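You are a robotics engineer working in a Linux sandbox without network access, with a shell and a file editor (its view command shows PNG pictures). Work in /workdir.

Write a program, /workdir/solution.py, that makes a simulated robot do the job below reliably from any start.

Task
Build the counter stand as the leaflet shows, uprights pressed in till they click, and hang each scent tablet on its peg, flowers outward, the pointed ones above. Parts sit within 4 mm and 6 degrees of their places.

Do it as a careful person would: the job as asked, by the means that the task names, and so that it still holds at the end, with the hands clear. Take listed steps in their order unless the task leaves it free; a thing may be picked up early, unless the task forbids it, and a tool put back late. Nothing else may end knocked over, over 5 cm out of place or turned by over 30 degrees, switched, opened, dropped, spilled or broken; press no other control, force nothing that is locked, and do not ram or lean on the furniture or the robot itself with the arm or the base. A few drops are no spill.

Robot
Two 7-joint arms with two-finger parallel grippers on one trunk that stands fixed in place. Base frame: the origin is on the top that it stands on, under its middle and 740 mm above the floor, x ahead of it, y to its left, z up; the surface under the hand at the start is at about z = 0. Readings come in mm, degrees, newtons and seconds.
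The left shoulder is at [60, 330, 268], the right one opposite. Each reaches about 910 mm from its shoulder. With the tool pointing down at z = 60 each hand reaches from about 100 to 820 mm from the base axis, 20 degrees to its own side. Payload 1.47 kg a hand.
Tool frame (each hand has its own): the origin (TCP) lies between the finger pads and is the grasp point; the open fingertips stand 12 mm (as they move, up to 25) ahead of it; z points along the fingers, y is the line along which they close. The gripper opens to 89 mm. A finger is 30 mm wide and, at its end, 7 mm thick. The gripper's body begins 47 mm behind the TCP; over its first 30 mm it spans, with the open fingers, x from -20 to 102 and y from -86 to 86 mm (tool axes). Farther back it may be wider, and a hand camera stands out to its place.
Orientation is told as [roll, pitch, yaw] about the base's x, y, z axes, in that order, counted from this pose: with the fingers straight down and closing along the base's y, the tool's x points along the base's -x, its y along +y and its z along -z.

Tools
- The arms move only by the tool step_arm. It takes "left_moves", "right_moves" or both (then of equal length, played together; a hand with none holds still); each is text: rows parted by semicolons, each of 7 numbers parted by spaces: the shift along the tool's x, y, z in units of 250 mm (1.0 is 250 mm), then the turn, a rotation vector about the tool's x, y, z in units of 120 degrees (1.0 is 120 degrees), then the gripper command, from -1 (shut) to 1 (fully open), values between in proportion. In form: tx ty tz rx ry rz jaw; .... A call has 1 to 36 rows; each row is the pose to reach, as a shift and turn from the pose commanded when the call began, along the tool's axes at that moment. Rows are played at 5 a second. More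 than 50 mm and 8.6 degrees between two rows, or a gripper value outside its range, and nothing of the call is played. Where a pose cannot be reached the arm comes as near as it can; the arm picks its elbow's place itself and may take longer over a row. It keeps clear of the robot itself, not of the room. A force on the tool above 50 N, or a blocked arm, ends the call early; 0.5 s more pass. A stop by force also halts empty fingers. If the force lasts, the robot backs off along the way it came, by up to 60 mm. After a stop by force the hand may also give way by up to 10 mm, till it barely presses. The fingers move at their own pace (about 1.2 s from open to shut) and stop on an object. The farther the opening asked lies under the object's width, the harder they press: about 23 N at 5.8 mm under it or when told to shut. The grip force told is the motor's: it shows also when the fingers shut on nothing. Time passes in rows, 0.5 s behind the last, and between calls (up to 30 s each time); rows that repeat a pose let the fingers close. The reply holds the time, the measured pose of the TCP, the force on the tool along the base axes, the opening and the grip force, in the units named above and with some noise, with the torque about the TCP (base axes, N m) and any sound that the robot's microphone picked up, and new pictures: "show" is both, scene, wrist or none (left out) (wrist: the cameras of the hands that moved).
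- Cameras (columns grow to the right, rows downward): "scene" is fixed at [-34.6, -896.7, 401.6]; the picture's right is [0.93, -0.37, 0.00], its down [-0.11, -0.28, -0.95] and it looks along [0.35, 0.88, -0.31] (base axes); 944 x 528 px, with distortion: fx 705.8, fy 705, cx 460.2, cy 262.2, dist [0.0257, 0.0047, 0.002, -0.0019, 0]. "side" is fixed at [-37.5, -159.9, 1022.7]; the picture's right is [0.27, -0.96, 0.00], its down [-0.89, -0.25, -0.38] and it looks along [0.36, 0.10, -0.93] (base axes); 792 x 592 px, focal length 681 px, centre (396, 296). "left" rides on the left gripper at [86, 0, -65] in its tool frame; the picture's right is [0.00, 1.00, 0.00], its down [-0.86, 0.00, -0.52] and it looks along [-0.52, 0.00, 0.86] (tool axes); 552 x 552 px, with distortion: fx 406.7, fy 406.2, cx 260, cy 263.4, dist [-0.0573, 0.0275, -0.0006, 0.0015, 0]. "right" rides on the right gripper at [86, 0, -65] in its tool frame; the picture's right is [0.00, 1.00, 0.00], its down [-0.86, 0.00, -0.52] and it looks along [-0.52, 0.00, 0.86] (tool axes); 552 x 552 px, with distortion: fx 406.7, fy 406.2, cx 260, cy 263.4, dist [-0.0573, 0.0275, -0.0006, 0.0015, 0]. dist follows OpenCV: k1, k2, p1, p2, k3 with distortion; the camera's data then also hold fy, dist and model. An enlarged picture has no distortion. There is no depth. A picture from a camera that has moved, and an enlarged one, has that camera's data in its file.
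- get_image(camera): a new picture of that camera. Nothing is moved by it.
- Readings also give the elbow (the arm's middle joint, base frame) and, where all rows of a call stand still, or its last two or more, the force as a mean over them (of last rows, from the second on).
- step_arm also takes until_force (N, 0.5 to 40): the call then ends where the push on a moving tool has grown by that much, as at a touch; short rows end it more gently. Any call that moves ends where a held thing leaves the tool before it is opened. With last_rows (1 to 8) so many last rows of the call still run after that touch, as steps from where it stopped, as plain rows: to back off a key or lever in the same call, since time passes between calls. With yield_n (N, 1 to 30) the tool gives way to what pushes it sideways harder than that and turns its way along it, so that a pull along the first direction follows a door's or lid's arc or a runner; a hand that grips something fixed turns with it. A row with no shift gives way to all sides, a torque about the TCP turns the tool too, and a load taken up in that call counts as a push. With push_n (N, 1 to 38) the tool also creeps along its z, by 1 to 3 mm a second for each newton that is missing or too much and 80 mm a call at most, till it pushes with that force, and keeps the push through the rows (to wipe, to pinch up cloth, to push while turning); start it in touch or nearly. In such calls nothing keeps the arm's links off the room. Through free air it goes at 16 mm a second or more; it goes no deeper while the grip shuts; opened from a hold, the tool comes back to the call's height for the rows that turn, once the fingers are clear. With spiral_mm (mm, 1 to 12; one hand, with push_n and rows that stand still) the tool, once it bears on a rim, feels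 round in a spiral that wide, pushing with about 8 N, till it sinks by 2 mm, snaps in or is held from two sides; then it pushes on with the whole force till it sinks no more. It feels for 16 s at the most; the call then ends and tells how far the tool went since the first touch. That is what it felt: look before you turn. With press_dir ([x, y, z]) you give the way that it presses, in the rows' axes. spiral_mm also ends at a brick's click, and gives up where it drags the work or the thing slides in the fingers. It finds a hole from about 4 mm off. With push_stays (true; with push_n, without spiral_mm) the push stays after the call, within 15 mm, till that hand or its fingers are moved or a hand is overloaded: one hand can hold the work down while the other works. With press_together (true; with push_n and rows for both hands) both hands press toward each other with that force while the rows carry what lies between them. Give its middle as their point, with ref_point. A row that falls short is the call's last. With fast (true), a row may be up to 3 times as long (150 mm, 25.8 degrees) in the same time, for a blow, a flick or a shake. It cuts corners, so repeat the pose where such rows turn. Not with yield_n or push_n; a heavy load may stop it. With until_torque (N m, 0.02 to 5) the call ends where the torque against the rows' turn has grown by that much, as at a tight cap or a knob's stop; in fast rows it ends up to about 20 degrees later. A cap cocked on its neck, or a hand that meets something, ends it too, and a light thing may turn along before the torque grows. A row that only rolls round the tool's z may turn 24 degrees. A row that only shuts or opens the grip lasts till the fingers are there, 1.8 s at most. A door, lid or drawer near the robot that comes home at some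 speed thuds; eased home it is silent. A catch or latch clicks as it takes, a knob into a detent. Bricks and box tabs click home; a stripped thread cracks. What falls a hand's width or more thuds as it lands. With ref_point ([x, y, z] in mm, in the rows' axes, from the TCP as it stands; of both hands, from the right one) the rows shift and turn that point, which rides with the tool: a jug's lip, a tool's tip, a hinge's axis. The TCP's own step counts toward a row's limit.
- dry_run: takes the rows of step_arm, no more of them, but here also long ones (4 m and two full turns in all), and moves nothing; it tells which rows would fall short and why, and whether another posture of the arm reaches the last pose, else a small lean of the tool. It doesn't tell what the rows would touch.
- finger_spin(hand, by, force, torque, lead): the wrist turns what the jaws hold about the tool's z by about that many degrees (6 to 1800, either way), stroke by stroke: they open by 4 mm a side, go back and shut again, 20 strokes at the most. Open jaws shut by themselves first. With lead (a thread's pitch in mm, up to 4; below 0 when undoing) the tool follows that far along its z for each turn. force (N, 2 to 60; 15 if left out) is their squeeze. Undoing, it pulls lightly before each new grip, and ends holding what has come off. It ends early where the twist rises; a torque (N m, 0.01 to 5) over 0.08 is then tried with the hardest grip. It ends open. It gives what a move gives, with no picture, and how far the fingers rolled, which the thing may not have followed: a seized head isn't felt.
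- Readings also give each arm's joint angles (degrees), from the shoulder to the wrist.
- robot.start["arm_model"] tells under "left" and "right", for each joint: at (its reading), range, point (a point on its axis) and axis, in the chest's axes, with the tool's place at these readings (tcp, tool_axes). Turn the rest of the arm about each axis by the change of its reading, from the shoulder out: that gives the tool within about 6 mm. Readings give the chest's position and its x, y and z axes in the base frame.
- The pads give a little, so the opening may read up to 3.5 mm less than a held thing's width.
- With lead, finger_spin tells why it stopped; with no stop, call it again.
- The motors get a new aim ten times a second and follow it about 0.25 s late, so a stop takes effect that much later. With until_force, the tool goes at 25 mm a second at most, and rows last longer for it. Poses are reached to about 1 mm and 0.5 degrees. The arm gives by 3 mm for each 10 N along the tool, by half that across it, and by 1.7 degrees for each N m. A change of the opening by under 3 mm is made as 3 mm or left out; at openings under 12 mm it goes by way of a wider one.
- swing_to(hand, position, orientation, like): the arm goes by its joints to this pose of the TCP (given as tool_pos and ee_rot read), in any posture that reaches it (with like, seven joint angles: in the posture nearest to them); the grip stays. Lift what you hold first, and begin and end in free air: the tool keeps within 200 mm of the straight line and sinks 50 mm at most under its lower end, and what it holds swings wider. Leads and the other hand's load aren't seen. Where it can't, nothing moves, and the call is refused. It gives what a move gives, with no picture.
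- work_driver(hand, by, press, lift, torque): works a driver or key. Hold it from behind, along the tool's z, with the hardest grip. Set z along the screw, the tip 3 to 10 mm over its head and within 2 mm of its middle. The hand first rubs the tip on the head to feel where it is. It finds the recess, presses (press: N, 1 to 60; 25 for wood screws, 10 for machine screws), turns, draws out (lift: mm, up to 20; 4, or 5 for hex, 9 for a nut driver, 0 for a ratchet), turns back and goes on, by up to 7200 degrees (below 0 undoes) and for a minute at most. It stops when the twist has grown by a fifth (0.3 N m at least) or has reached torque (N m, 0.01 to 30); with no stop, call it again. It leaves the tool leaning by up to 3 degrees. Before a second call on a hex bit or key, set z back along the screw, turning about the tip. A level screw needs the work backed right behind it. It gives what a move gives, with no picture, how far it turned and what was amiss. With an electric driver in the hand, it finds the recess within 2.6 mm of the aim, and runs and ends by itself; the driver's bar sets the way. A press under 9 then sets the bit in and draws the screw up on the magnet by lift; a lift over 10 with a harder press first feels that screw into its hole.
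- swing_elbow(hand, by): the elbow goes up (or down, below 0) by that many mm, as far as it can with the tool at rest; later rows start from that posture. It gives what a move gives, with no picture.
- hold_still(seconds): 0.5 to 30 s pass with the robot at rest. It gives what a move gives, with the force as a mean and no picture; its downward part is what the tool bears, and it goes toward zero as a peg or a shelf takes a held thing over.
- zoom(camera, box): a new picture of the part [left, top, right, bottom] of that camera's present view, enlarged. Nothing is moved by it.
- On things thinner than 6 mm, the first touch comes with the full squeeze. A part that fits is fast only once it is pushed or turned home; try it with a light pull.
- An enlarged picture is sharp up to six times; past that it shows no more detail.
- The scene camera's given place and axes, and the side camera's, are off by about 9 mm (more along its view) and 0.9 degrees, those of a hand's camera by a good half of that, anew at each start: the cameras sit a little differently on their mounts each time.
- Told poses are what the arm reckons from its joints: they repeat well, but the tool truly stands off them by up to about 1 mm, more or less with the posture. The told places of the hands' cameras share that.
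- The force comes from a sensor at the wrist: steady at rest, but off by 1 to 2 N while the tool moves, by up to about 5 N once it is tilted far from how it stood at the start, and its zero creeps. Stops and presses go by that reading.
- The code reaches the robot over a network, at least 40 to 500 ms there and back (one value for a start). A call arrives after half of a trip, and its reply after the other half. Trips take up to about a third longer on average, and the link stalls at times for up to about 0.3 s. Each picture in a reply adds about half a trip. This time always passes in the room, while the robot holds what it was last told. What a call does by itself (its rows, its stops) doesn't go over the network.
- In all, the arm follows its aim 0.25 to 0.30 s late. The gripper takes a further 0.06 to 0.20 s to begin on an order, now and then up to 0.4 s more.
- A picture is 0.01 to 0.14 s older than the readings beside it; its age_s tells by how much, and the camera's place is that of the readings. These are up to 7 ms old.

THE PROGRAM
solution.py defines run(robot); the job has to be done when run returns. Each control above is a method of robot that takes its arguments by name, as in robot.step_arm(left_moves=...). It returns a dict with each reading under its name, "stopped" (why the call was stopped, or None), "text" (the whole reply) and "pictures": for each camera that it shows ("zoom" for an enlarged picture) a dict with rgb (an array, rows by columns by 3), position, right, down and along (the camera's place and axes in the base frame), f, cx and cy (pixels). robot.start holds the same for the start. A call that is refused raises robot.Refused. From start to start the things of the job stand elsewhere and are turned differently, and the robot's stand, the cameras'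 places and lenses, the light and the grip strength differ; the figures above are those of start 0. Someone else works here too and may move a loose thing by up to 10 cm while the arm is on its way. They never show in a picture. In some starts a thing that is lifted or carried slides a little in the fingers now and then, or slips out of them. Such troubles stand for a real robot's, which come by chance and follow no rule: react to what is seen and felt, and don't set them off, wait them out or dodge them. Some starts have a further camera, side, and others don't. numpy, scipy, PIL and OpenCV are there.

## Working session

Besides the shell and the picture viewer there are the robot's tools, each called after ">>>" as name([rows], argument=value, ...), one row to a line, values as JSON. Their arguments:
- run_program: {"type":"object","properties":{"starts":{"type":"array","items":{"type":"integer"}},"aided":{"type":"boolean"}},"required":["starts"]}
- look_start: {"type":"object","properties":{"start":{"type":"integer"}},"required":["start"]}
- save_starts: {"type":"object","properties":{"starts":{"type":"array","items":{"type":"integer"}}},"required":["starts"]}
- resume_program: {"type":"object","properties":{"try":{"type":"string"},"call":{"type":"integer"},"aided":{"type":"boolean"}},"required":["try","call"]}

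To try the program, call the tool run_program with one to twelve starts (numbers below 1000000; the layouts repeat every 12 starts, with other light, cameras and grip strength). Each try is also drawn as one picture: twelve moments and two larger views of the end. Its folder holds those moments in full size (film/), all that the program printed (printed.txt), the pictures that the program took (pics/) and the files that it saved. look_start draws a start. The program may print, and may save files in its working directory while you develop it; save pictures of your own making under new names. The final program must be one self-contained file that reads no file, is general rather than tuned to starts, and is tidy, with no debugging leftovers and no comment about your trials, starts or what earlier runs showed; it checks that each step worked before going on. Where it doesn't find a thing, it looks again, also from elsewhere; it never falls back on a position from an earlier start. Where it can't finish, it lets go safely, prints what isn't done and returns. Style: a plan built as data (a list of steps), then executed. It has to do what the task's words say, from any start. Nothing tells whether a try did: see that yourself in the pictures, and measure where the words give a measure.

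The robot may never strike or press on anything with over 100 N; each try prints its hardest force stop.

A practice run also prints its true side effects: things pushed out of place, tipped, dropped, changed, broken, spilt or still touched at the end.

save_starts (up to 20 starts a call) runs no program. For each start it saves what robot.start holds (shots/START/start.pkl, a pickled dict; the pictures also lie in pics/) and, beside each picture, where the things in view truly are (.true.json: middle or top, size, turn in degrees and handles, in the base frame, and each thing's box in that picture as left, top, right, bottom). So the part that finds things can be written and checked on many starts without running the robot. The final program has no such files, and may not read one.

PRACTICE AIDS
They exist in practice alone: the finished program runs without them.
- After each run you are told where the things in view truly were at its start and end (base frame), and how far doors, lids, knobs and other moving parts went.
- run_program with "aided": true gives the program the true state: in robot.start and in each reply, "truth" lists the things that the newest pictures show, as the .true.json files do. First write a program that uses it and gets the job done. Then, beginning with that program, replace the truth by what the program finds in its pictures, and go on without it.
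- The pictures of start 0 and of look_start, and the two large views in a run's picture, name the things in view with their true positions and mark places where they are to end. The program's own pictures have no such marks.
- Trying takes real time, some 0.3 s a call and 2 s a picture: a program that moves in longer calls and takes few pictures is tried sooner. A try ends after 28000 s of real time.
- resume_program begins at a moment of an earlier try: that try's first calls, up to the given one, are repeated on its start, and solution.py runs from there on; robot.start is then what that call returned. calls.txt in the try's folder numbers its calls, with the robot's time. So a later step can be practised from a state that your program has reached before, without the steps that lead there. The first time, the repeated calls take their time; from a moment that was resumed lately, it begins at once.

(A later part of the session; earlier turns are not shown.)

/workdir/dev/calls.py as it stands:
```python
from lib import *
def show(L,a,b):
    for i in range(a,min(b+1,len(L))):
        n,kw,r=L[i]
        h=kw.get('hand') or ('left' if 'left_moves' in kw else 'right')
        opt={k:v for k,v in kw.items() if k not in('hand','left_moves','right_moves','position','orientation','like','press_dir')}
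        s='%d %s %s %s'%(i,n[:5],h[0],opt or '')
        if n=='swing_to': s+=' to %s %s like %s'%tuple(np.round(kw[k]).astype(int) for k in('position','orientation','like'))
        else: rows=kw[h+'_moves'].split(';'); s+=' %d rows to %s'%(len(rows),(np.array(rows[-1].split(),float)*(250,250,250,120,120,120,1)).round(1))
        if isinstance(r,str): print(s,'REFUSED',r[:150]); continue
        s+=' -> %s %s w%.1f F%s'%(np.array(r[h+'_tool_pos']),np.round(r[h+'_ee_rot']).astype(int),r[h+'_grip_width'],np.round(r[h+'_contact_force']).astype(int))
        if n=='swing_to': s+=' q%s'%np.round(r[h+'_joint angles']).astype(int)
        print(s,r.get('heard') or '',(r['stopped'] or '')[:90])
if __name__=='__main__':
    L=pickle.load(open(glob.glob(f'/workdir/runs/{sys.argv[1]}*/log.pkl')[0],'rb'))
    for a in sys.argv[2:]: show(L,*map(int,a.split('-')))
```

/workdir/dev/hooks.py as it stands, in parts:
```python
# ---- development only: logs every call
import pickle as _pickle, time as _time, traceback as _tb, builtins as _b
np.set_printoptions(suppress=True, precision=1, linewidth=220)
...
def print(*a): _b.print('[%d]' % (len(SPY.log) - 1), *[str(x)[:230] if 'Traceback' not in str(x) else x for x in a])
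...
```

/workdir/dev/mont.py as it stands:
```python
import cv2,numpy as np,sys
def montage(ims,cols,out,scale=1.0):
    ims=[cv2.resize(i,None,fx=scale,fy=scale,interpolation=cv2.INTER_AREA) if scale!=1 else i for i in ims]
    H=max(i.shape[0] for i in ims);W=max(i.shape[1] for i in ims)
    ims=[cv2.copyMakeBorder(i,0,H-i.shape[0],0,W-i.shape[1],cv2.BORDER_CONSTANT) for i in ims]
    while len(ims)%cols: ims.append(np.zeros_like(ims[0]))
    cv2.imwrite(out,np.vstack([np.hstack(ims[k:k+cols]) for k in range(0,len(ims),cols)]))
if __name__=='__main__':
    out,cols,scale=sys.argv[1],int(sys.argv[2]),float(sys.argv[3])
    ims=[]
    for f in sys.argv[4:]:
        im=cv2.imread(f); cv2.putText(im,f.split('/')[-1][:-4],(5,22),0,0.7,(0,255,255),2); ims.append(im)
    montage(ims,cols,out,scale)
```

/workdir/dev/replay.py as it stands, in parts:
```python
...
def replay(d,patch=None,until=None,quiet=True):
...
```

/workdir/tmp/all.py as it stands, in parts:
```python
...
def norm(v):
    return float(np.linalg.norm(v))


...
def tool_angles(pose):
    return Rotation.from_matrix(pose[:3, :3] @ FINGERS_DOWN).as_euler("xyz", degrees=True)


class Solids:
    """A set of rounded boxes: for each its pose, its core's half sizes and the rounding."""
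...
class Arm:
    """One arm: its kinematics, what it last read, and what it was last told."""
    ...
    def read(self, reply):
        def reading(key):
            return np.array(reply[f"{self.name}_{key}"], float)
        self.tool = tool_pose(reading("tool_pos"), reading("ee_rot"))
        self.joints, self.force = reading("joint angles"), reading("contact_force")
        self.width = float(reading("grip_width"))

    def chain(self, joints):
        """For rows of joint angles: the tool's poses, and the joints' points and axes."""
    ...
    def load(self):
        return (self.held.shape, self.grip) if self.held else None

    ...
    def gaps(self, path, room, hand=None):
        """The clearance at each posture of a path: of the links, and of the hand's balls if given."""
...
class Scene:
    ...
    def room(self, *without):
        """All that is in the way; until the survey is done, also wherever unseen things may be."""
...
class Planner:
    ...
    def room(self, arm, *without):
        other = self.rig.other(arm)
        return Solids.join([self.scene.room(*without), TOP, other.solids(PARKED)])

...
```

```bash
cd /workdir; export OMP_NUM_THREADS=1; cat > dev/slips.py <<'EOF'
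from lib import *
for d in sorted(glob.glob('/workdir/runs/0*')):
    if not any(a in d for a in sys.argv[1:]) or not os.path.exists(d+'/log.pkl') or 'slipped' not in open(d+'/printed.txt').read(): continue
    L=pickle.load(open(d+'/log.pkl','rb')); grasp=None; n=0
    for i,(name,kw,r) in enumerate(L):
        if not i or isinstance(r,str): continue
        h=kw.get('hand') or ('left' if 'left_moves' in kw else 'right')
        if kw.get('until_force')==25: grasp=(i,L[i-1][2]['time_s'],np.array(L[i-1][2][h+'_tool_pos'])); n+=1
        if 'held thing left' in (r['stopped'] or ''):
            p=np.array(r[h+'_tool_pos']); print(d[14:],i,'grasp no',n,'call +%d'%(i-grasp[0]),'%.1fs'%(r['time_s']-grasp[1]),'from',grasp[2].round(),'at',p.round(),name,r.get('heard'))
            word=[l for l in open(d+'/printed.txt') if l.startswith('[%d]'%(i+1)) and 'slipped' in l]; word=word[0].split(' has')[0].split()[-2:] if word else []
            for j in range(i+1,min(i+9,len(L))):
                T=[t for t in (L[j][2].get('truth') or []) if word and all(w in t['name'] for w in word)] if isinstance(L[j][2],dict) else []
                if T: print('     ',j,[(t['centre'],t['yaw'],t['foot_top_z']) for t in sorted(T,key=lambda t:norm((np.array(t['centre'])-p)[:2]))[:2]]); break
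EOF
python3 dev/slips.py 011 016 017; cat tmp/o1.txt
```

```text
011_start96 152 grasp no 5 call +1 4.7s from [157. -10.  30.] at [157.  -9. 173.] step_arm thud
      153 [([144.0, -8.0, 11.0], -81.0, [0.0, 22.0])]
016_start114 868 grasp no 7 call +2 10.4s from [ 283. -450.   48.] at [481. -63. 201.] swing_to thud
      869 [([504.0, -92.0, 5.0], -139.0, [0.0, 10.0]), ([341.0, -388.0, 37.0], -97.0, [6.0, 68.0])]
016_start114 982 grasp no 8 call +98 217.7s from [ 192. -371.   46.] at [ 155. -207.  223.] swing_to thud
      983 [([167.0, -269.0, 21.0], 110.0, [-1.0, 42.0]), ([227.0, -444.0, 37.0], -96.0, [6.0, 68.0])]
017_start122 84 grasp no 2 call +2 6.5s from [437. 181. 163.] at [449. -37. 337.] swing_to thud, thud
      85 [([495.0, -145.0, 8.0], -171.0, [-1.0, 18.0]), ([393.0, 117.0, 107.0], -117.0, [8.0, 206.0])]
017_start122 184 grasp no 7 call +1 4.0s from [526. 196.  30.] at [526. 196. 152.] step_arm None
      185 [([542.0, 192.0, 11.0], 80.0, [0.0, 22.0])]
017_start124 145 grasp no 5 call +2 4.8s from [269. -26.  29.] at [269. -26. 174.] swing_to thud
      146 [([254.0, -23.0, 11.0], -91.0, [0.0, 22.0])]
017_start124 162 grasp no 6 call +0 2.3s from [268. -23.  30.] at [268. -22.  65.] step_arm None
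      163 [([254.0, -22.0, 11.0], -91.0, [0.0, 22.0])]
017_start125 434 grasp no 19 call +1 3.9s from [ 271. -276.   48.] at [ 272. -276.  192.] step_arm None
      435 [([245.0, -300.0, 23.0], -82.0, [18.0, 28.0]), ([397.0, -33.0, 173.0], -84.0, [142.0, 205.0])]
017_start125 478 grasp no 21 call +3 9.4s from [545. 178.  52.] at [510.  92. 193.] step_arm None
      479 [([512.0, 25.0, 22.0], 91.0, [-14.0, 57.0]), ([383.0, 90.0, 173.0], -84.0, [142.0, 205.0])]
017_start121 65 looks, last call 239
```

```bash
cd /workdir; export OMP_NUM_THREADS=1; cat tmp/o1.txt; cat > dev/tr.py <<'EOF'
# tr.py RUN word a-b : truth of things with that word, when it changes
from lib import *
L=pickle.load(open(glob.glob(f'/workdir/runs/{sys.argv[1]}*/log.pkl')[0],'rb')); a,b=map(int,sys.argv[3].split('-')); last=None
for i in range(a,min(b+1,len(L))):
    r=L[i][2]
    if isinstance(r,dict) and r['pictures']:
        T=[(t['centre'],t['yaw'],t['foot_top_z']) for t in r.get('truth') or [] if sys.argv[2] in t['name']]
        if T and T!=last: print(i,T); last=T
EOF
python3 dev/tr.py 017_start121 'plain' 0-239; python3 dev/t40.py 017_start121:141 017_start121:143 017_start121:148;  python3 dev/tr.py 017_start125 'sign' 620-679;  python3 dev/tr.py 017_start125 'slotted' 620-679
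```

```text
017_start121 65 looks, last call 239
0 [([93.0, 68.0, 11.0], -85.0, [0.0, 22.0])]
148 [([78.0, 13.0, 11.0], -86.0, [0.0, 22.0])]
141 plain rail score 0.89 tint 0.99 share 0.70 [105.46  70.84   0.97] yaw -84.91 tilt 0.06 -> [105.84  71.19   0.73] yaw -85.09 tilt 0.02 [0.57 0.18]
    truth plain peg rail [93.0, 68.0, 11.0] -85.0 [0.0, 22.0]
143 plain rail score 0.80 tint 0.93 share 0.69 [105.84  71.19   0.73] yaw -85.09 tilt 0.02 -> [105.9   72.8    0.18] yaw -85.14 tilt 0.03 [1.7  0.06]
    truth plain peg rail [93.0, 68.0, 11.0] -85.0 [0.0, 22.0]
148 plain rail score 0.67 tint 0.98 share 0.68 [105.9   72.8    0.18] yaw -85.14 tilt 0.03 -> [86.7  77.09  0.02] yaw -85.73 tilt 0.02 [19.67  0.58]
    truth plain peg rail [78.0, 13.0, 11.0] -86.0 [0.0, 22.0]
622 [([290.0, 265.0, 31.0], -86.0, [6.0, 56.0])]
630 [([408.0, 1.0, 379.0], -84.0, [354.0, 405.0])]
633 [([407.0, -4.0, 239.0], -84.0, [214.0, 264.0])]
640 [([409.0, -3.0, 377.0], -84.0, [350.0, 403.0])]
643 [([407.0, -5.0, 237.0], -84.0, [209.0, 264.0])]
651 [([321.0, 90.0, 257.0], 115.0, [227.0, 287.0])]
653 [([223.0, 60.0, 222.0], 156.0, [180.0, 263.0])]
655 [([340.0, -109.0, 252.0], -105.0, [222.0, 281.0])]
657 [([408.0, 1.0, 372.0], 96.0, [344.0, 400.0])]
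661 [([409.0, -4.0, 379.0], -83.0, [353.0, 406.0])]
664 [([408.0, -5.0, 239.0], -84.0, [212.0, 265.0])]
670 [([409.0, -6.0, 229.0], -84.0, [199.0, 258.0])]
622 [([396.0, -2.0, 197.0], -84.0, [185.0, 209.0])]
640 [([396.0, -2.0, 197.0], -84.0, [186.0, 208.0])]
651 [([396.0, -3.0, 197.0], -84.0, [185.0, 209.0])]
670 [([396.0, -3.0, 197.0], -84.0, [186.0, 208.0])]
```

View /workdir/tmp/a.png

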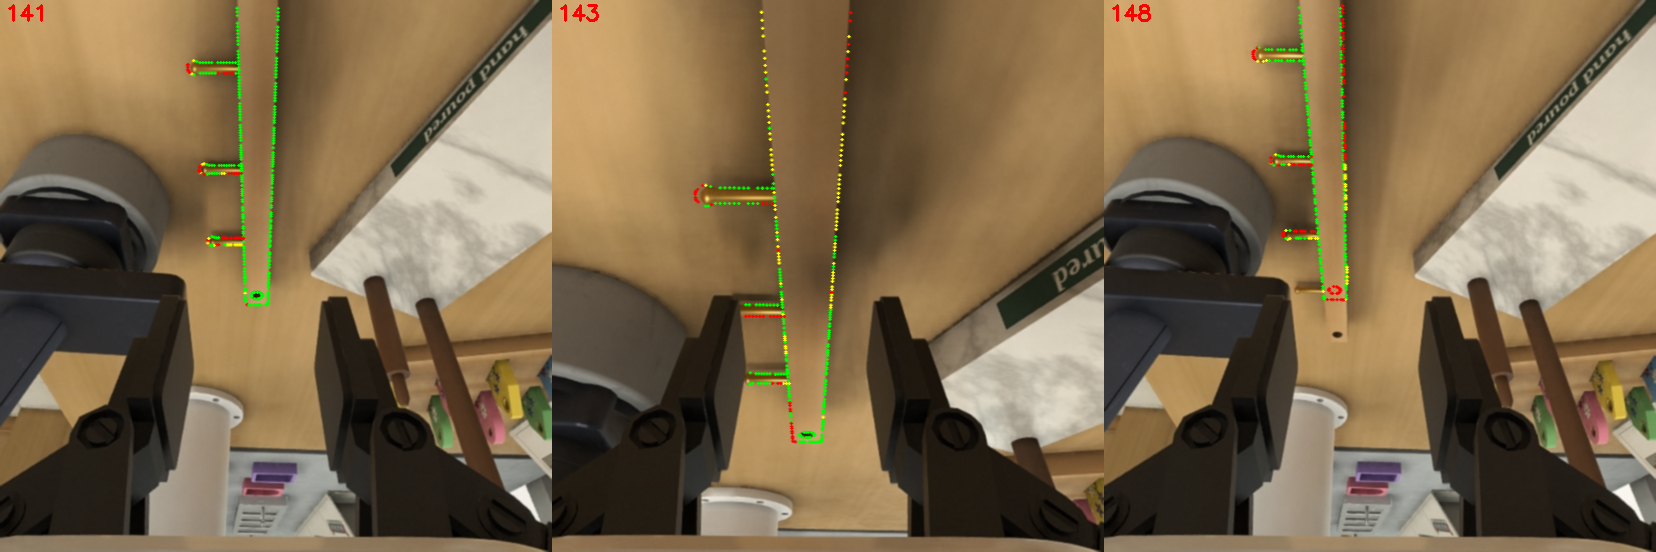

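```bash
cd /workdir; export OMP_NUM_THREADS=1; for i in $(seq 50); do pgrep -f replay.py >/dev/null || break; sleep 5; done; cat tmp/o1.txt; (for s in 120 122 124 123 126 127; do nice python3 dev/replay.py 017_start$s; done > tmp/o3.txt 2>&1 &); python3 dev/t40.py 017_start125:630 017_start125:633 017_start125:643 017_start125:664 017_start125:670 017_start125:673
```

```text
017_start121 65 looks, last call 239
017_start125 165 looks, last call 679
630 grip score 0.78 tint 0.69 share 0.65 [-0.27  0.09 -0.02] [-0.02 -0.02  0.03]
630 grip score 0.90 tint 0.76 share 0.62 [-4.08  0.14 -0.42] [-0.1  -0.56  0.06]
630 slotted rail score 0.93 tint 0.84 share 0.23 [-0.46 -1.01  0.15] [ 0.01 -0.   -0.12]
630 base score 1.00 tint 0.75 share 0.47 [-0.49 -0.18 -0.01] [0.01 0.   0.07]
633 grip score 0.85 tint 0.59 share 0.63 [ 0.06 -0.19 -0.04] [ 0.03  0.01 -0.03]
633 grip score 0.76 tint 0.53 share 0.65 [ 6.11 -0.21  2.08] [-0.   -2.73 -0.07]
633 slotted rail score 0.67 tint 0.50 share 0.19 [-0.24 -1.6  -0.18] [ 0.01 -0.   -0.15]
633 base score 0.91 tint 0.67 share 0.06 [ 0.05  0.01 -0.  ] [0.   0.   0.06]
643 grip score 0.88 tint 0.45 share 0.63 [ 0.37 -0.25  0.09] [0.04 0.08 0.04]
643 grip score 0.91 tint 0.48 share 0.64 [ 1.87 -0.23  1.11] [ 0.12  1.95 -0.11]
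643 base score 0.85 tint 0.71 share 0.06 [-0.04 -0.    0.  ] [0.   0.   0.07]
643 slotted rail score 0.80 tint 0.49 share 0.19 [-0.37 -1.89 -0.33] [ 0.01 -0.   -0.08]
664 grip score 0.88 tint 0.35 share 0.56 [ 0.14 -0.12 -0.03] [ 0.03  0.12 -0.12]
664 grip score 0.92 tint 0.33 share 0.56 [ 1.68 -0.17 -1.78] [ 0.05  1.4  -0.18]
664 base score 0.95 tint 0.76 share 0.06 [-0.13 -0.01  0.01] [0.   0.   0.05]
664 slotted rail score 0.61 tint 0.32 share 0.21 [-0.12 -2.59 -0.1 ] [ 0.01 -0.   -0.11]
670 header sign score 1.00 tint 0.96 share 0.74 [408.77  -5.23 201.59] yaw -83.67 tilt 2.77 -> [408.65  -7.91 201.44] yaw -83.86 tilt 3.84 [2.22 1.11]
    truth header sign [409.0, -6.0, 229.0] -84.0 [199.0, 258.0]
670 slotted rail score 0.92 tint 0.64 share 0.63 [-0.09 -0.03  0.24] [0.02 0.01 0.12]
670 base score 0.98 tint 0.40 share 0.47 [0.03 0.23 0.04] [ 0.02  0.   -0.03]
```

View /workdir/tmp/a.png

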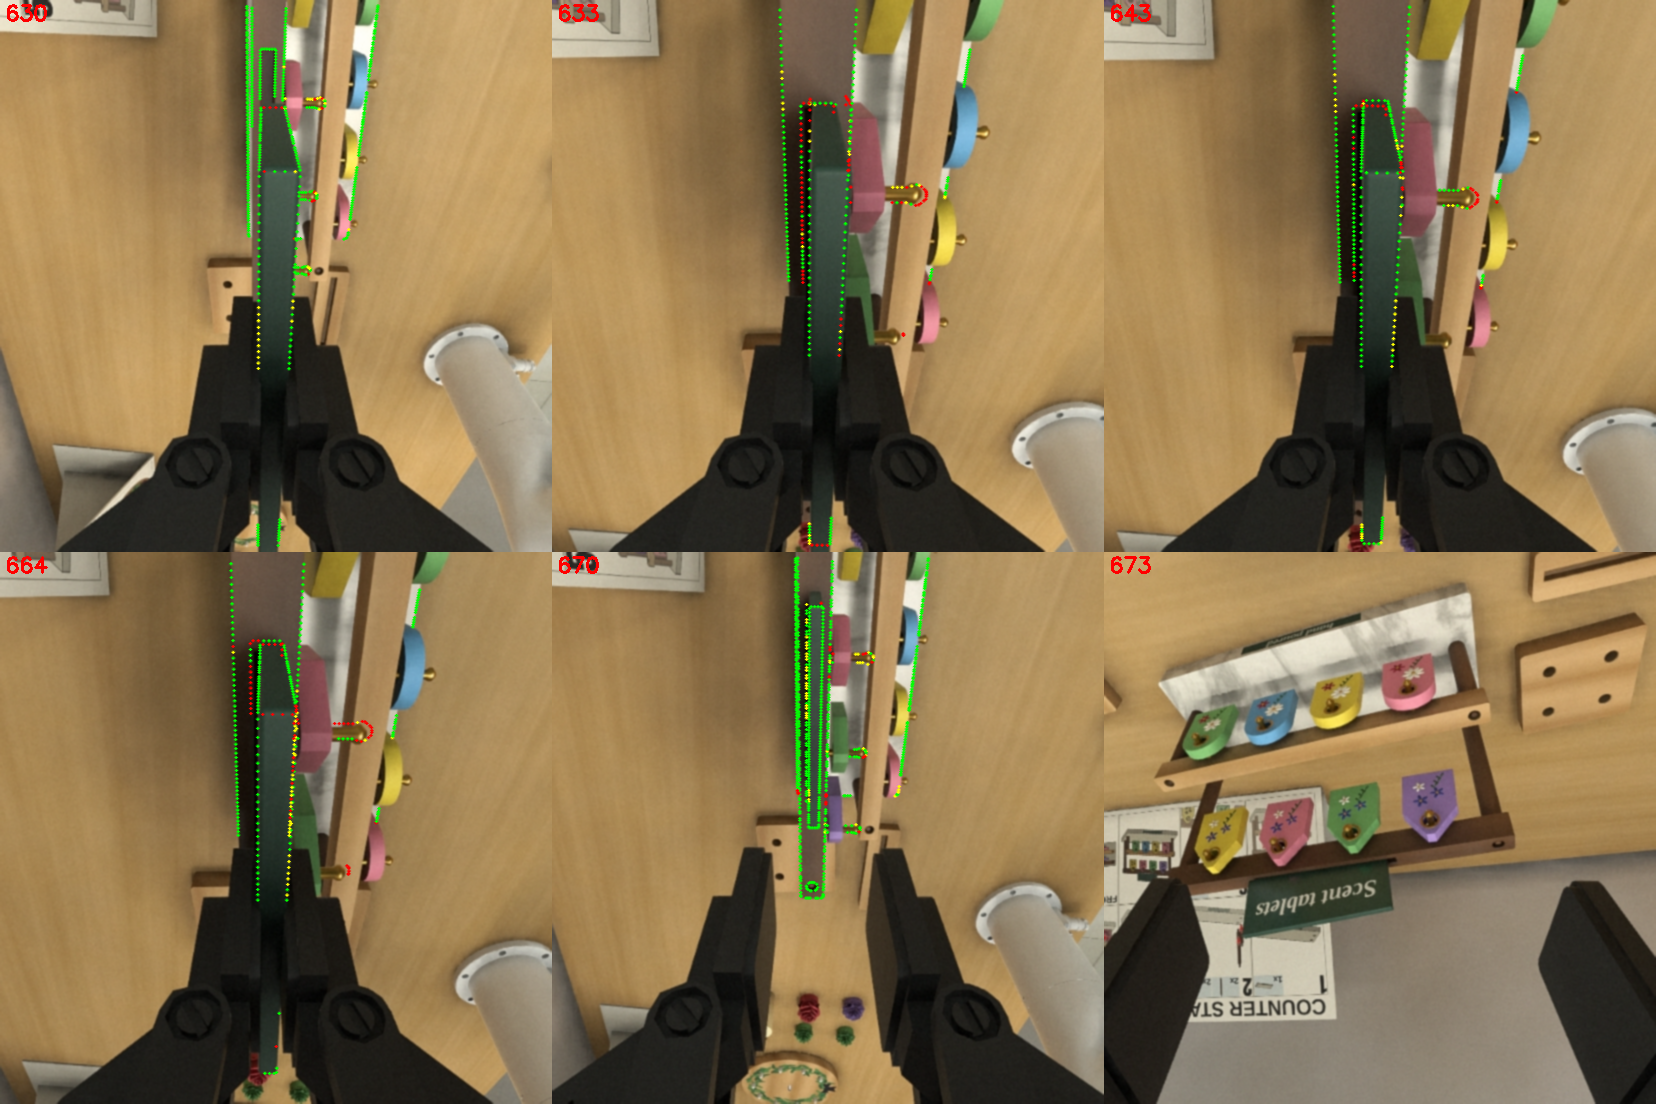

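```bash
cd /workdir; export OMP_NUM_THREADS=1; cat > dev/t63.py <<'EOF'
from replay import *
np.set_printoptions(suppress=True,precision=0,linewidth=200)
def patch(M):
    route=M.route
    def spy(arm,goal,room,random):
        out=route(arm,goal,room,random)
        if out is None:
            hand=arm.hand(arm.width,arm.load); N=[arm.joints,goal]; T=arm.chain(N)[0]
            print(M.R.k,arm.name,'held',bool(arm.held),'from',arm.joints,T[0][:3,3],M.tool_angles(T[0]),'to',goal,T[1][:3,3],M.tool_angles(T[1]),'gaps',np.array(list(arm.gaps(N,room,hand))),np.array(list(arm.gaps(N,room))),[f.name for f in __import__('traceback').extract_stack()][-6:-2],flush=True)
            pickle.dump((arm.name,arm.joints,goal,(room.poses,room.halves,room.radii),hand),open(f'/workdir/tmp/noway_{sys.argv[1][-3:]}_{M.R.k}.pkl','wb'))
        return out
    M.route=spy
replay(sys.argv[1],patch,int(sys.argv[2]))
EOF
timeout 570 python3 dev/t63.py 017_start125 583; python3 dev/calls.py 017_start125 450-458 | cut -c1-200; for s in 120 122 123 124 126 127; do python3 dev/calls.py 017_start$s 1-500 | grep -c spiral; done
```

```text
455 left held True from [ 76.  21.  -3. 105.  10.  29. 163.] [ 242. -293.  189.] [  0. -25. -83.] to [-166.  -49. -111.  113.  -35.  122. -161.] [210.  98. 145.] [ -0.  65. -90.] gaps [21. 40.] [40. 40.] ['carry_out', 'mount', 'set_down', 'go']
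456 left held True from [ 76.  21.  -3. 105.  10.  29. 163.] [ 242. -293.  190.] [  0. -25. -83.] to [-166.  -35. -119.  130.  -30.  105. -167.] [180. 158. 105.] [ -0.  65. -90.] gaps [21. 40.] [40. 40.] ['carry_out', 'mount', 'set_down', 'go']
457 left held True from [ 76.  21.  -3. 105.  10.  29. 163.] [ 242. -293.  190.] [  0. -25. -83.] to [-169.  -64. -106.  111.  -42.  126. -152.] [210.  98. 105.] [ -0.  65. -90.] gaps [21. 35.] [40. 40.] ['carry_out', 'mount', 'set_down', 'go']
491 right held False from [-155.   16.   58.   80.    4.   85.   88.] [ -37. -860.  401.] [ -7. -16.  -6.] to [ 50.  61.  -0.  40. -21. 107. -39.] [511.  55. 143.] [ -0. -35. -93.] gaps [40. 40.] [40. 40.] ['carry_out', 'mount', 'take', 'go']
492 right held False from [-155.   16.   58.   80.    4.   85.   88.] [ -37. -860.  401.] [ -7. -16.  -6.] to [ 56.  61. -17.  41.  -9. 106. -44.] [511.  55. 143.] [ -0. -35. -93.] gaps [40. 40.] [40. 40.] ['carry_out', 'mount', 'take', 'go']
493 right held False from [-155.   16.   58.   80.    4.   85.   88.] [ -37. -860.  401.] [ -7. -16.  -6.] to [ 62.  64. -33.  41.   4. 106. -49.] [511.  55. 143.] [ -0. -35. -93.] gaps [40. 40.] [40. 40.] ['carry_out', 'mount', 'take', 'go']
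579 left held True from [ 32.  17.   1. 101. -21.  78. -49.] [511. 133. 197.] [  1. -25.  91.] to [-167.  -46. -106.  108.  -32.  129. -162.] [210.  88. 196.] [ -0.  65. -90.] gaps [40. 40.] [40. 40.] ['inspect', 'mount', 'set_down', 'go']
580 left held True from [ 32.  17.   1. 101. -21.  78. -49.] [511. 133. 197.] [  1. -25.  91.] to [-169.  -62. -102.  108.  -38.  131. -151.] [210.  88. 151.] [ -0.  65. -90.] gaps [40. 40.] [40. 40.] ['inspect', 'mount', 'set_down', 'go']
581 left held True from [ 32.  17.   1. 101. -21.  78. -49.] [511. 133. 197.] [  1. -25.  91.] to [-156.  -54. -119.  103.  -36.  121. -162.] [210.  58. 111.] [ -0.  65. -90.] gaps [40. 40.] [40. 40.] ['inspect', 'mount', 'set_down', 'go']
582 left held True from [ 32.  17.   1. 101. -21.  78. -49.] [511. 133. 197.] [  1. -25.  91.] to [-164.  -35. -120.  128.  -29.  107. -167.] [180. 148. 111.] [ -0.  65. -90.] gaps [40. 40.] [40. 40.] ['inspect', 'mount', 'set_down', 'go']
450 step_ l  5 rows to [47.4  0.2 98.6 -0.   1.2  0.3  0.7] -> [ 242.4 -281.8   66.2] [  0 -25 -82] w76.4 F[1 1 0]  
451 step_ l {'show': 'wrist'} 1 rows to [0.  0.  0.  0.  0.  0.  0.7] -> [ 241.7 -281.9   66.2] [  0 -25 -82] w76.4 F[0 1 0]  
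452 step_ l {'until_force': 8.0} 6 rows to [ 0.5 -0.2 23.9  0.1 -0.7  0.2  0.7] -> [ 241.7 -291.3   44.5] [  0 -25 -82] w76.4 F[0 1 0]  
453 step_ l  2 rows to [ 0.  0.  0.  0.  0.  0. -1.] -> [ 241.8 -291.2   44.6] [  0 -25 -82] w62.1 F[0 1 2]  
454 step_ l {'until_force': 25} 7 rows to [-15.2  -0.  -31.5   0.    0.    0.   -1. ] -> [ 243.  -291.6   79.5] [  0 -25 -82] w62.1 F[0 1 0]  
455 step_ l  5 rows to [-47.7  -0.1 -99.1   0.    0.    0.   -1. ] -> [ 242.4 -292.8  189.5] [  0 -25 -82] w62.1 F[0 1 0]  
456 step_ l  6 rows to [ 0.  0.  0.  0.  0.  0. -1.] -> [ 242.5 -292.8  188.9] [  0 -25 -82] w62.1 F[0 1 0]  
457 step_ l  6 rows to [ 0.  0.  0.  0.  0.  0. -1.] -> [ 242.5 -292.8  188.9] [  0 -25 -82] w62.1 F[0 1 0]  
458 step_ l  6 rows to [ 0.  0.  0.  0.  0.  0. -1.] -> [ 242.5 -292.8  188.9] [  0 -25 -82] w62.1 F[0 1 0]  
1
1
2
2
2
2
```

```bash
cd /workdir; export OMP_NUM_THREADS=1; for s in 120 122 123 124 126 127; do python3 dev/calls.py 017_start$s 1-500 | grep -B1 -A1 spiral | cut -c1-190; echo; done; cat > dev/t64.py <<'EOF'
from lib import *
start=pickle.load(open('/workdir/runs/017_start125/log.pkl','rb'))[0][2]
for f in sorted(glob.glob('tmp/noway_*')):
    name,j,goal,room,hand=pickle.load(open(f,'rb')); arm=Arm(name,start); arm.joints=j; room=Solids(*room); arm.hand=lambda *a:hand
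    t=time.time(); r=route(arm,goal,room,np.random.default_rng(1)); print(f[10:],r and len(r),'%.1fs'%(time.time()-t))
    if '491' in f and len(sys.argv)>1:
        P=np.linspace(j,goal,21); print(np.c_[P[:,0],arm.chain(P)[0][:,:3,3],list(arm.gaps(P,room,hand)),list(arm.gaps(P,room))].round())
EOF
python3 dev/t64.py v
```

```text
111 step_ l {'until_force': 6} 13 rows to [-0. -0. 25.  0.  0.  0. -1.] -> [336.3  65.   93.3] [  0   0 159] w15.6 F[-1  0  0]  stopped in row 6 (left hand): the force on the tool changed by
112 step_ l {'push_n': 10, 'spiral_mm': 5} 3 rows to [ 0.  0.  0.  0.  0.  0. -1.] -> [336.3  64.3  80. ] [  0   0 159] w15.6 F[-1  0  2]  stopped in row 3 (left hand): it sank and bears aga
113 step_ l {'until_force': 26} 16 rows to [-0.1  0.1 15.6  0.   0.   0.  -1. ] -> [336.7  64.   75.5] [  0   1 159] w15.6 F[-1  1  0] snap stopped in row 16 (left hand): the force on the to

130 step_ l {'until_force': 6} 13 rows to [ 0.1 -0.1 25.   0.   0.   0.  -1. ] -> [338.2 113.1  92.8] [  0   0 160] w16.1 F[1 0 0]  stopped in row 5 (left hand): the force on the tool change
131 step_ l {'push_n': 10, 'spiral_mm': 5} 3 rows to [ 0.  0.  0.  0.  0.  0. -1.] -> [339.2 113.   76.9] [  0   0 160] w16.1 F[ 1 -1  0] snap stopped in row 3 (left hand): it sank and bears
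132 step_ l  2 rows to [ 0.   0.   0.   0.   0.   0.  -0.3] -> [339.2 113.   76.9] [  0   0 160] w29.6 F[0 0 0]  

131 step_ l {'until_force': 6} 13 rows to [ 0.1  0.  25.   0.   0.   0.  -1. ] -> [ 389.  -153.1   92.7] [  0   0 150] w15.8 F[0 0 1]  stopped in row 7 (left hand): the force on the tool cha
132 step_ l {'push_n': 10, 'spiral_mm': 5} 3 rows to [ 0.  0.  0.  0.  0.  0. -1.] -> [ 389.2 -153.9   79.5] [  0   0 150] w15.8 F[-1  1  3]  stopped in row 3 (left hand): it sank and bears 
133 step_ l {'until_force': 26} 16 rows to [ 0.1  0.1 15.6  0.   0.   0.  -1. ] -> [ 390.7 -154.9   74.8] [  0   0 150] w15.5 F[-6 10 20] snap 
--
366 step_ l {'until_force': 6, 'yield_n': 2} 12 rows to [-0.  0. 17.  0.  0.  0. -1.] -> [455.8 -22.1 251.4] [ 0  0 84] w5.9 F[0 1 1]  stopped in row 9 (left hand): the force on the tool cha
367 step_ l {'push_n': 8, 'spiral_mm': 3} 3 rows to [ 0.  0.  0.  0.  0.  0. -1.] -> [454.7 -21.8 243.3] [-1 -1 84] w5.9 F[0 0 1]  stopped in row 3 (left hand): it sank and bears again, or i
368 step_ l  2 rows to [ 0.   0.   0.   0.   0.   0.  -0.4] -> [454.7 -21.7 243.2] [-1 -1 84] w26.1 F[0 0 0]  

129 step_ l {'until_force': 6} 13 rows to [ 0.1  0.  25.   0.   0.   0.  -1. ] -> [ 351.7 -164.7   93.7] [  0   0 146] w15.6 F[0 0 1]  stopped in row 6 (left hand): the force on the tool cha
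130 step_ l {'push_n': 10, 'spiral_mm': 5} 3 rows to [ 0.  0.  0.  0.  0.  0. -1.] -> [ 351.4 -165.6   80.5] [  0   0 146] w15.6 F[-1  0  2]  stopped in row 3 (left hand): it sank and bears 
131 step_ l {'until_force': 26} 16 rows to [ 0.1  0.1 15.6  0.   0.   0.  -1. ] -> [ 352.4 -166.5   74.8] [  0   0 146] w15.6 F[-4  9 19] snap 
--
413 step_ r {'until_force': 6, 'yield_n': 2} 12 rows to [ 0. -0. 17.  0.  0.  0. -1.] -> [428.8 -35.9 254.1] [   0    0 -101] w6.0 F[0 0 0]  stopped in row 7 (right hand): the force on the t
414 step_ r {'push_n': 8, 'spiral_mm': 3} 3 rows to [ 0.  0.  0.  0.  0.  0. -1.] -> [428.1 -39.7 246.9] [   0    1 -100] w6.0 F[0 0 0]  stopped in row 3 (right hand): it sank and bears agai
415 step_ r  2 rows to [ 0.   0.   0.   0.   0.   0.  -0.4] -> [428.1 -39.7 246.9] [   0    1 -100] w26.0 F[0 0 0]  

104 step_ r {'until_force': 6} 13 rows to [-0. -0. 25.  0.  0.  0. -1.] -> [293.4  -0.9  92.7] [  0   0 163] w16.0 F[1 0 0]  stopped in row 7 (right hand): the force on the tool changed by a
105 step_ r {'push_n': 10, 'spiral_mm': 5} 3 rows to [ 0.  0.  0.  0.  0.  0. -1.] -> [294.1  -0.9  76.9] [ -1   0 164] w16.0 F[0 2 0] snap stopped in row 3 (right hand): it sank and bears a
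106 step_ r  2 rows to [ 0.   0.   0.   0.   0.   0.  -0.3] -> [294.1  -0.9  76.9] [ -1   0 164] w29.7 F[1 0 0]  
--
465 step_ r {'until_force': 6, 'yield_n': 2} 12 rows to [ 0.1 -0.  17.   0.   0.   0.  -1. ] -> [ 364.3 -128.7  253.6] [  0   0 -83] w5.9 F[0 0 2]  stopped in row 8 (right hand): the force o
466 step_ r {'push_n': 8, 'spiral_mm': 3} 3 rows to [ 0.  0.  0.  0.  0.  0. -1.] -> [ 365.7 -131.9  244.4] [  0  -1 -83] w5.9 F[-1  0  2]  stopped in row 3 (right hand): it sank and bears a
467 step_ r  2 rows to [ 0.   0.   0.   0.   0.   0.  -0.4] -> [ 365.7 -131.9  244.4] [  0  -1 -83] w26.0 F[0 0 1]  

111 step_ l {'until_force': 6} 13 rows to [ 0. -0. 25.  0.  0.  0. -1.] -> [350.8 119.1  94.2] [  0   0 160] w15.7 F[0 0 0]  stopped in row 6 (left hand): the force on the tool changed by as
112 step_ l {'push_n': 10, 'spiral_mm': 5} 3 rows to [ 0.  0.  0.  0.  0.  0. -1.] -> [350.6 117.7  80.1] [ -1   1 160] w15.7 F[6 8 8]  
113 step_ l {'until_force': 26} 16 rows to [-0.2  0.2 15.6  0.   0.   0.  -1. ] -> [350.6 118.9  75.3] [  0   1 160] w15.7 F[-2  3  2] snap stopped in row 16 (left hand): the force on the to
--
379 step_ r {'until_force': 6, 'yield_n': 2} 12 rows to [ 0.1  0.  17.   0.   0.   0.  -1. ] -> [414.5 -13.9 252.8] [  0   0 -86] w6.1 F[ 0 -1  0]  stopped in row 8 (right hand): the force o
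380 step_ r {'push_n': 8, 'spiral_mm': 3} 3 rows to [ 0.  0.  0.  0.  0.  0. -1.] -> [413.9 -14.8 244.7] [  0   0 -86] w6.1 F[0 0 0]  stopped in row 3 (right hand): it sank and bears again, 
381 step_ r  2 rows to [ 0.   0.   0.   0.   0.   0.  -0.4] -> [413.9 -14.9 244.6] [  0   0 -86] w25.9 F[0 0 0]  

125_455.pkl None 2.2s
125_456.pkl None 2.0s
125_457.pkl None 2.6s
125_491.pkl None 1.3s
[[-155.  -37. -860.  401.   40.   40.]
 [-145.   22. -873.  393.   40.   40.]
 [-135.   83. -880.  384.   40.   40.]
 [-125.  146. -879.  373.   40.   40.]
 [-114.  210. -871.  360.   40.   40.]
 [-104.  273. -855.  346.   40.   40.]
 [ -94.  336. -831.  331.   40.   40.]
 [ -84.  396. -798.  315.   40.   40.]
 [ -73.  453. -757.  298.   40.   40.]
 [ -63.  505. -709.  282.   40.   40.]
 [ -53.  550. -653.  265.   40.   40.]
 [ -43.  588. -591.  248.   22.   40.]
 [ -32.  618. -523.  232.  -17.   40.]
 [ -22.  639. -452.  217.  -37.   21.]
 [ -12.  651. -377.  202.  -41.    1.]
 [  -2.  653. -302.  189.  -41.   -6.]
 [   9.  644. -226.  177.  -41.   -2.]
 [  19.  626. -151.  166.  -28.   18.]
 [  29.  597.  -78.  157.  -19.   40.]
 [  39.  559.   -9.  149.   28.   40.]
 [  50.  511.   55.  143.   40.   40.]]
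125_492.pkl None 1.4s
125_493.pkl None 1.4s
125_579.pkl None 2.3s
125_580.pkl None 1.6s
125_581.pkl None 3.1s
125_582.pkl None 1.7s
```

```bash
cd /workdir; wc -l src/*.py; ls; ls dev; ls tmp | head -50; cat dev/ed.py dev/hooks.py dev/build.sh; pgrep -af python
```

```text
   184 src/01_geometry.py
   197 src/02_shapes.py
   367 src/03_vision.py
    91 src/04_search.py
   357 src/05_arm.py
   271 src/06_parts.py
   125 src/07_scene.py
   164 src/08_planning.py
   413 src/09_job.py
  2169 total
__pycache__
dev
pics
runs
shots
solution.py
src
start0
tmp
build.sh
cal.py
cal0.py
calls.py
cam0.py
ed.py
hooks.py
kin0.py
lib.py
mc.py
meas0.py
meas1.py
meas2.py
mini.py
mont.py
replay.py
slips.py
survey0.py
t1.py
t10.py
t11.py
t12.py
t13.py
t14.py
t15.py
t16.py
t17.py
t17b.py
t18.py
t19.py
t2.py
t20.py
t21.py
t22.py
t23.py
t24.py
t25.py
t26.py
t27.py
t28.py
t29.py
t3.py
t30.py
t31.py
t32.py
t33.py
t4.py
t40.py
t41.py
t42.py
t43.py
t44.py
t45.py
t46.py
t47.py
t48.py
t49.py
t5.py
t50.py
t51.py
t52.py
t53.py
t54.py
t55.py
t56.py
t57.py
t58.py
t59.py
t6.py
t60.py
t61.py
t62.py
t63.py
t64.py
t7.py
t8.py
t9.py
times.py
tr.py
a.png
all.py
b.png
calibs.pkl
coll.pkl
colours.pkl
corr003.pkl
e1.py
e2.py
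e3.py
e4.py
e5.py
e6.py
errors.pkl
exp1.py
exp2.py
exp3.py
faces.pkl
fing.pkl
fl.pkl
leaflets.pkl
lens0.pkl
lenses.pkl
mc_a.txt
mc_b.txt
noway_125_455.pkl
noway_125_456.pkl
noway_125_457.pkl
noway_125_491.pkl
noway_125_492.pkl
noway_125_493.pkl
noway_125_579.pkl
noway_125_580.pkl
noway_125_581.pkl
noway_125_582.pkl
o1
o1.txt
o2
o2.txt
o3.txt
rep108.txt
rep114.txt
scene0.png
scene1.png
scene2.png
side0.png
side1.png
side2.png
src_0910
surveys.pkl
def sub(path, old, new, count=1):
    s=open(path).read(); assert old in s, (path, old[:70]); open(path,'w').write(s.replace(old,new,count))
def cut(path, a, b, new):
    s=open(path).read(); i=s.index(a); j=s.index(b,i) if b else len(s); open(path,'w').write(s[:i]+new+s[j:])
G,SH,V,SE,A,PA,SC,P,J=['/workdir/src/'+n+'.py' for n in '01_geometry 02_shapes 03_vision 04_search 05_arm 06_parts 07_scene 08_planning 09_job'.split()]


# ---- development only: logs every call
import pickle as _pickle, time as _time, traceback as _tb, builtins as _b
np.set_printoptions(suppress=True, precision=1, linewidth=220)
class _Spy:
    def __init__(s, robot):
        s._r = robot; s.start = robot.start; s.Refused = robot.Refused; s.log = []; s.last = robot.start; s.notes = []
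        s.log.append(('start', {}, s._slim(robot.start)))
    def _slim(s, r):
        r = dict(r); r['pictures'] = {k: dict(p, rgb=cv2.imencode('.png', np.asarray(p['rgb'], np.uint8))[1]) for k, p in r.get('pictures', {}).items() if k not in ('scene', 'side')}
        return r
    def __getattr__(s, name):
        def call(**kw):
            try: r = getattr(s._r, name)(**kw)
            except s.Refused as e:
                s.log.append((name, kw, str(e))); raise
            s.log.append((name, kw, s._slim(r))); s.last = {**s.last, **r}
            if name == 'swing_to':
                d = np.array(r[kw['hand'] + '_joint angles']) - kw['like']
                if np.abs(d).max() > 15: print('   swing off', np.array(kw['like']), d)
            return r
        return call
def print(*a): _b.print('[%d]' % (len(SPY.log) - 1), *[str(x)[:230] if 'Traceback' not in str(x) else x for x in a])
_run = run
def run(robot):
    global SPY
    SPY = _Spy(robot); t = _time.process_time()
    try: _run(SPY)
    except Exception: print(_tb.format_exc())
    print('robot time', SPY.last['time_s'], 'cpu', round(_time.process_time() - t))
    _pickle.dump(SPY.log, open('log.pkl', 'wb'))
cd /workdir; cat src/*.py dev/hooks.py > solution.py; python3 -m py_compile solution.py && python3 -m pyflakes solution.py 2>/dev/null | head
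```

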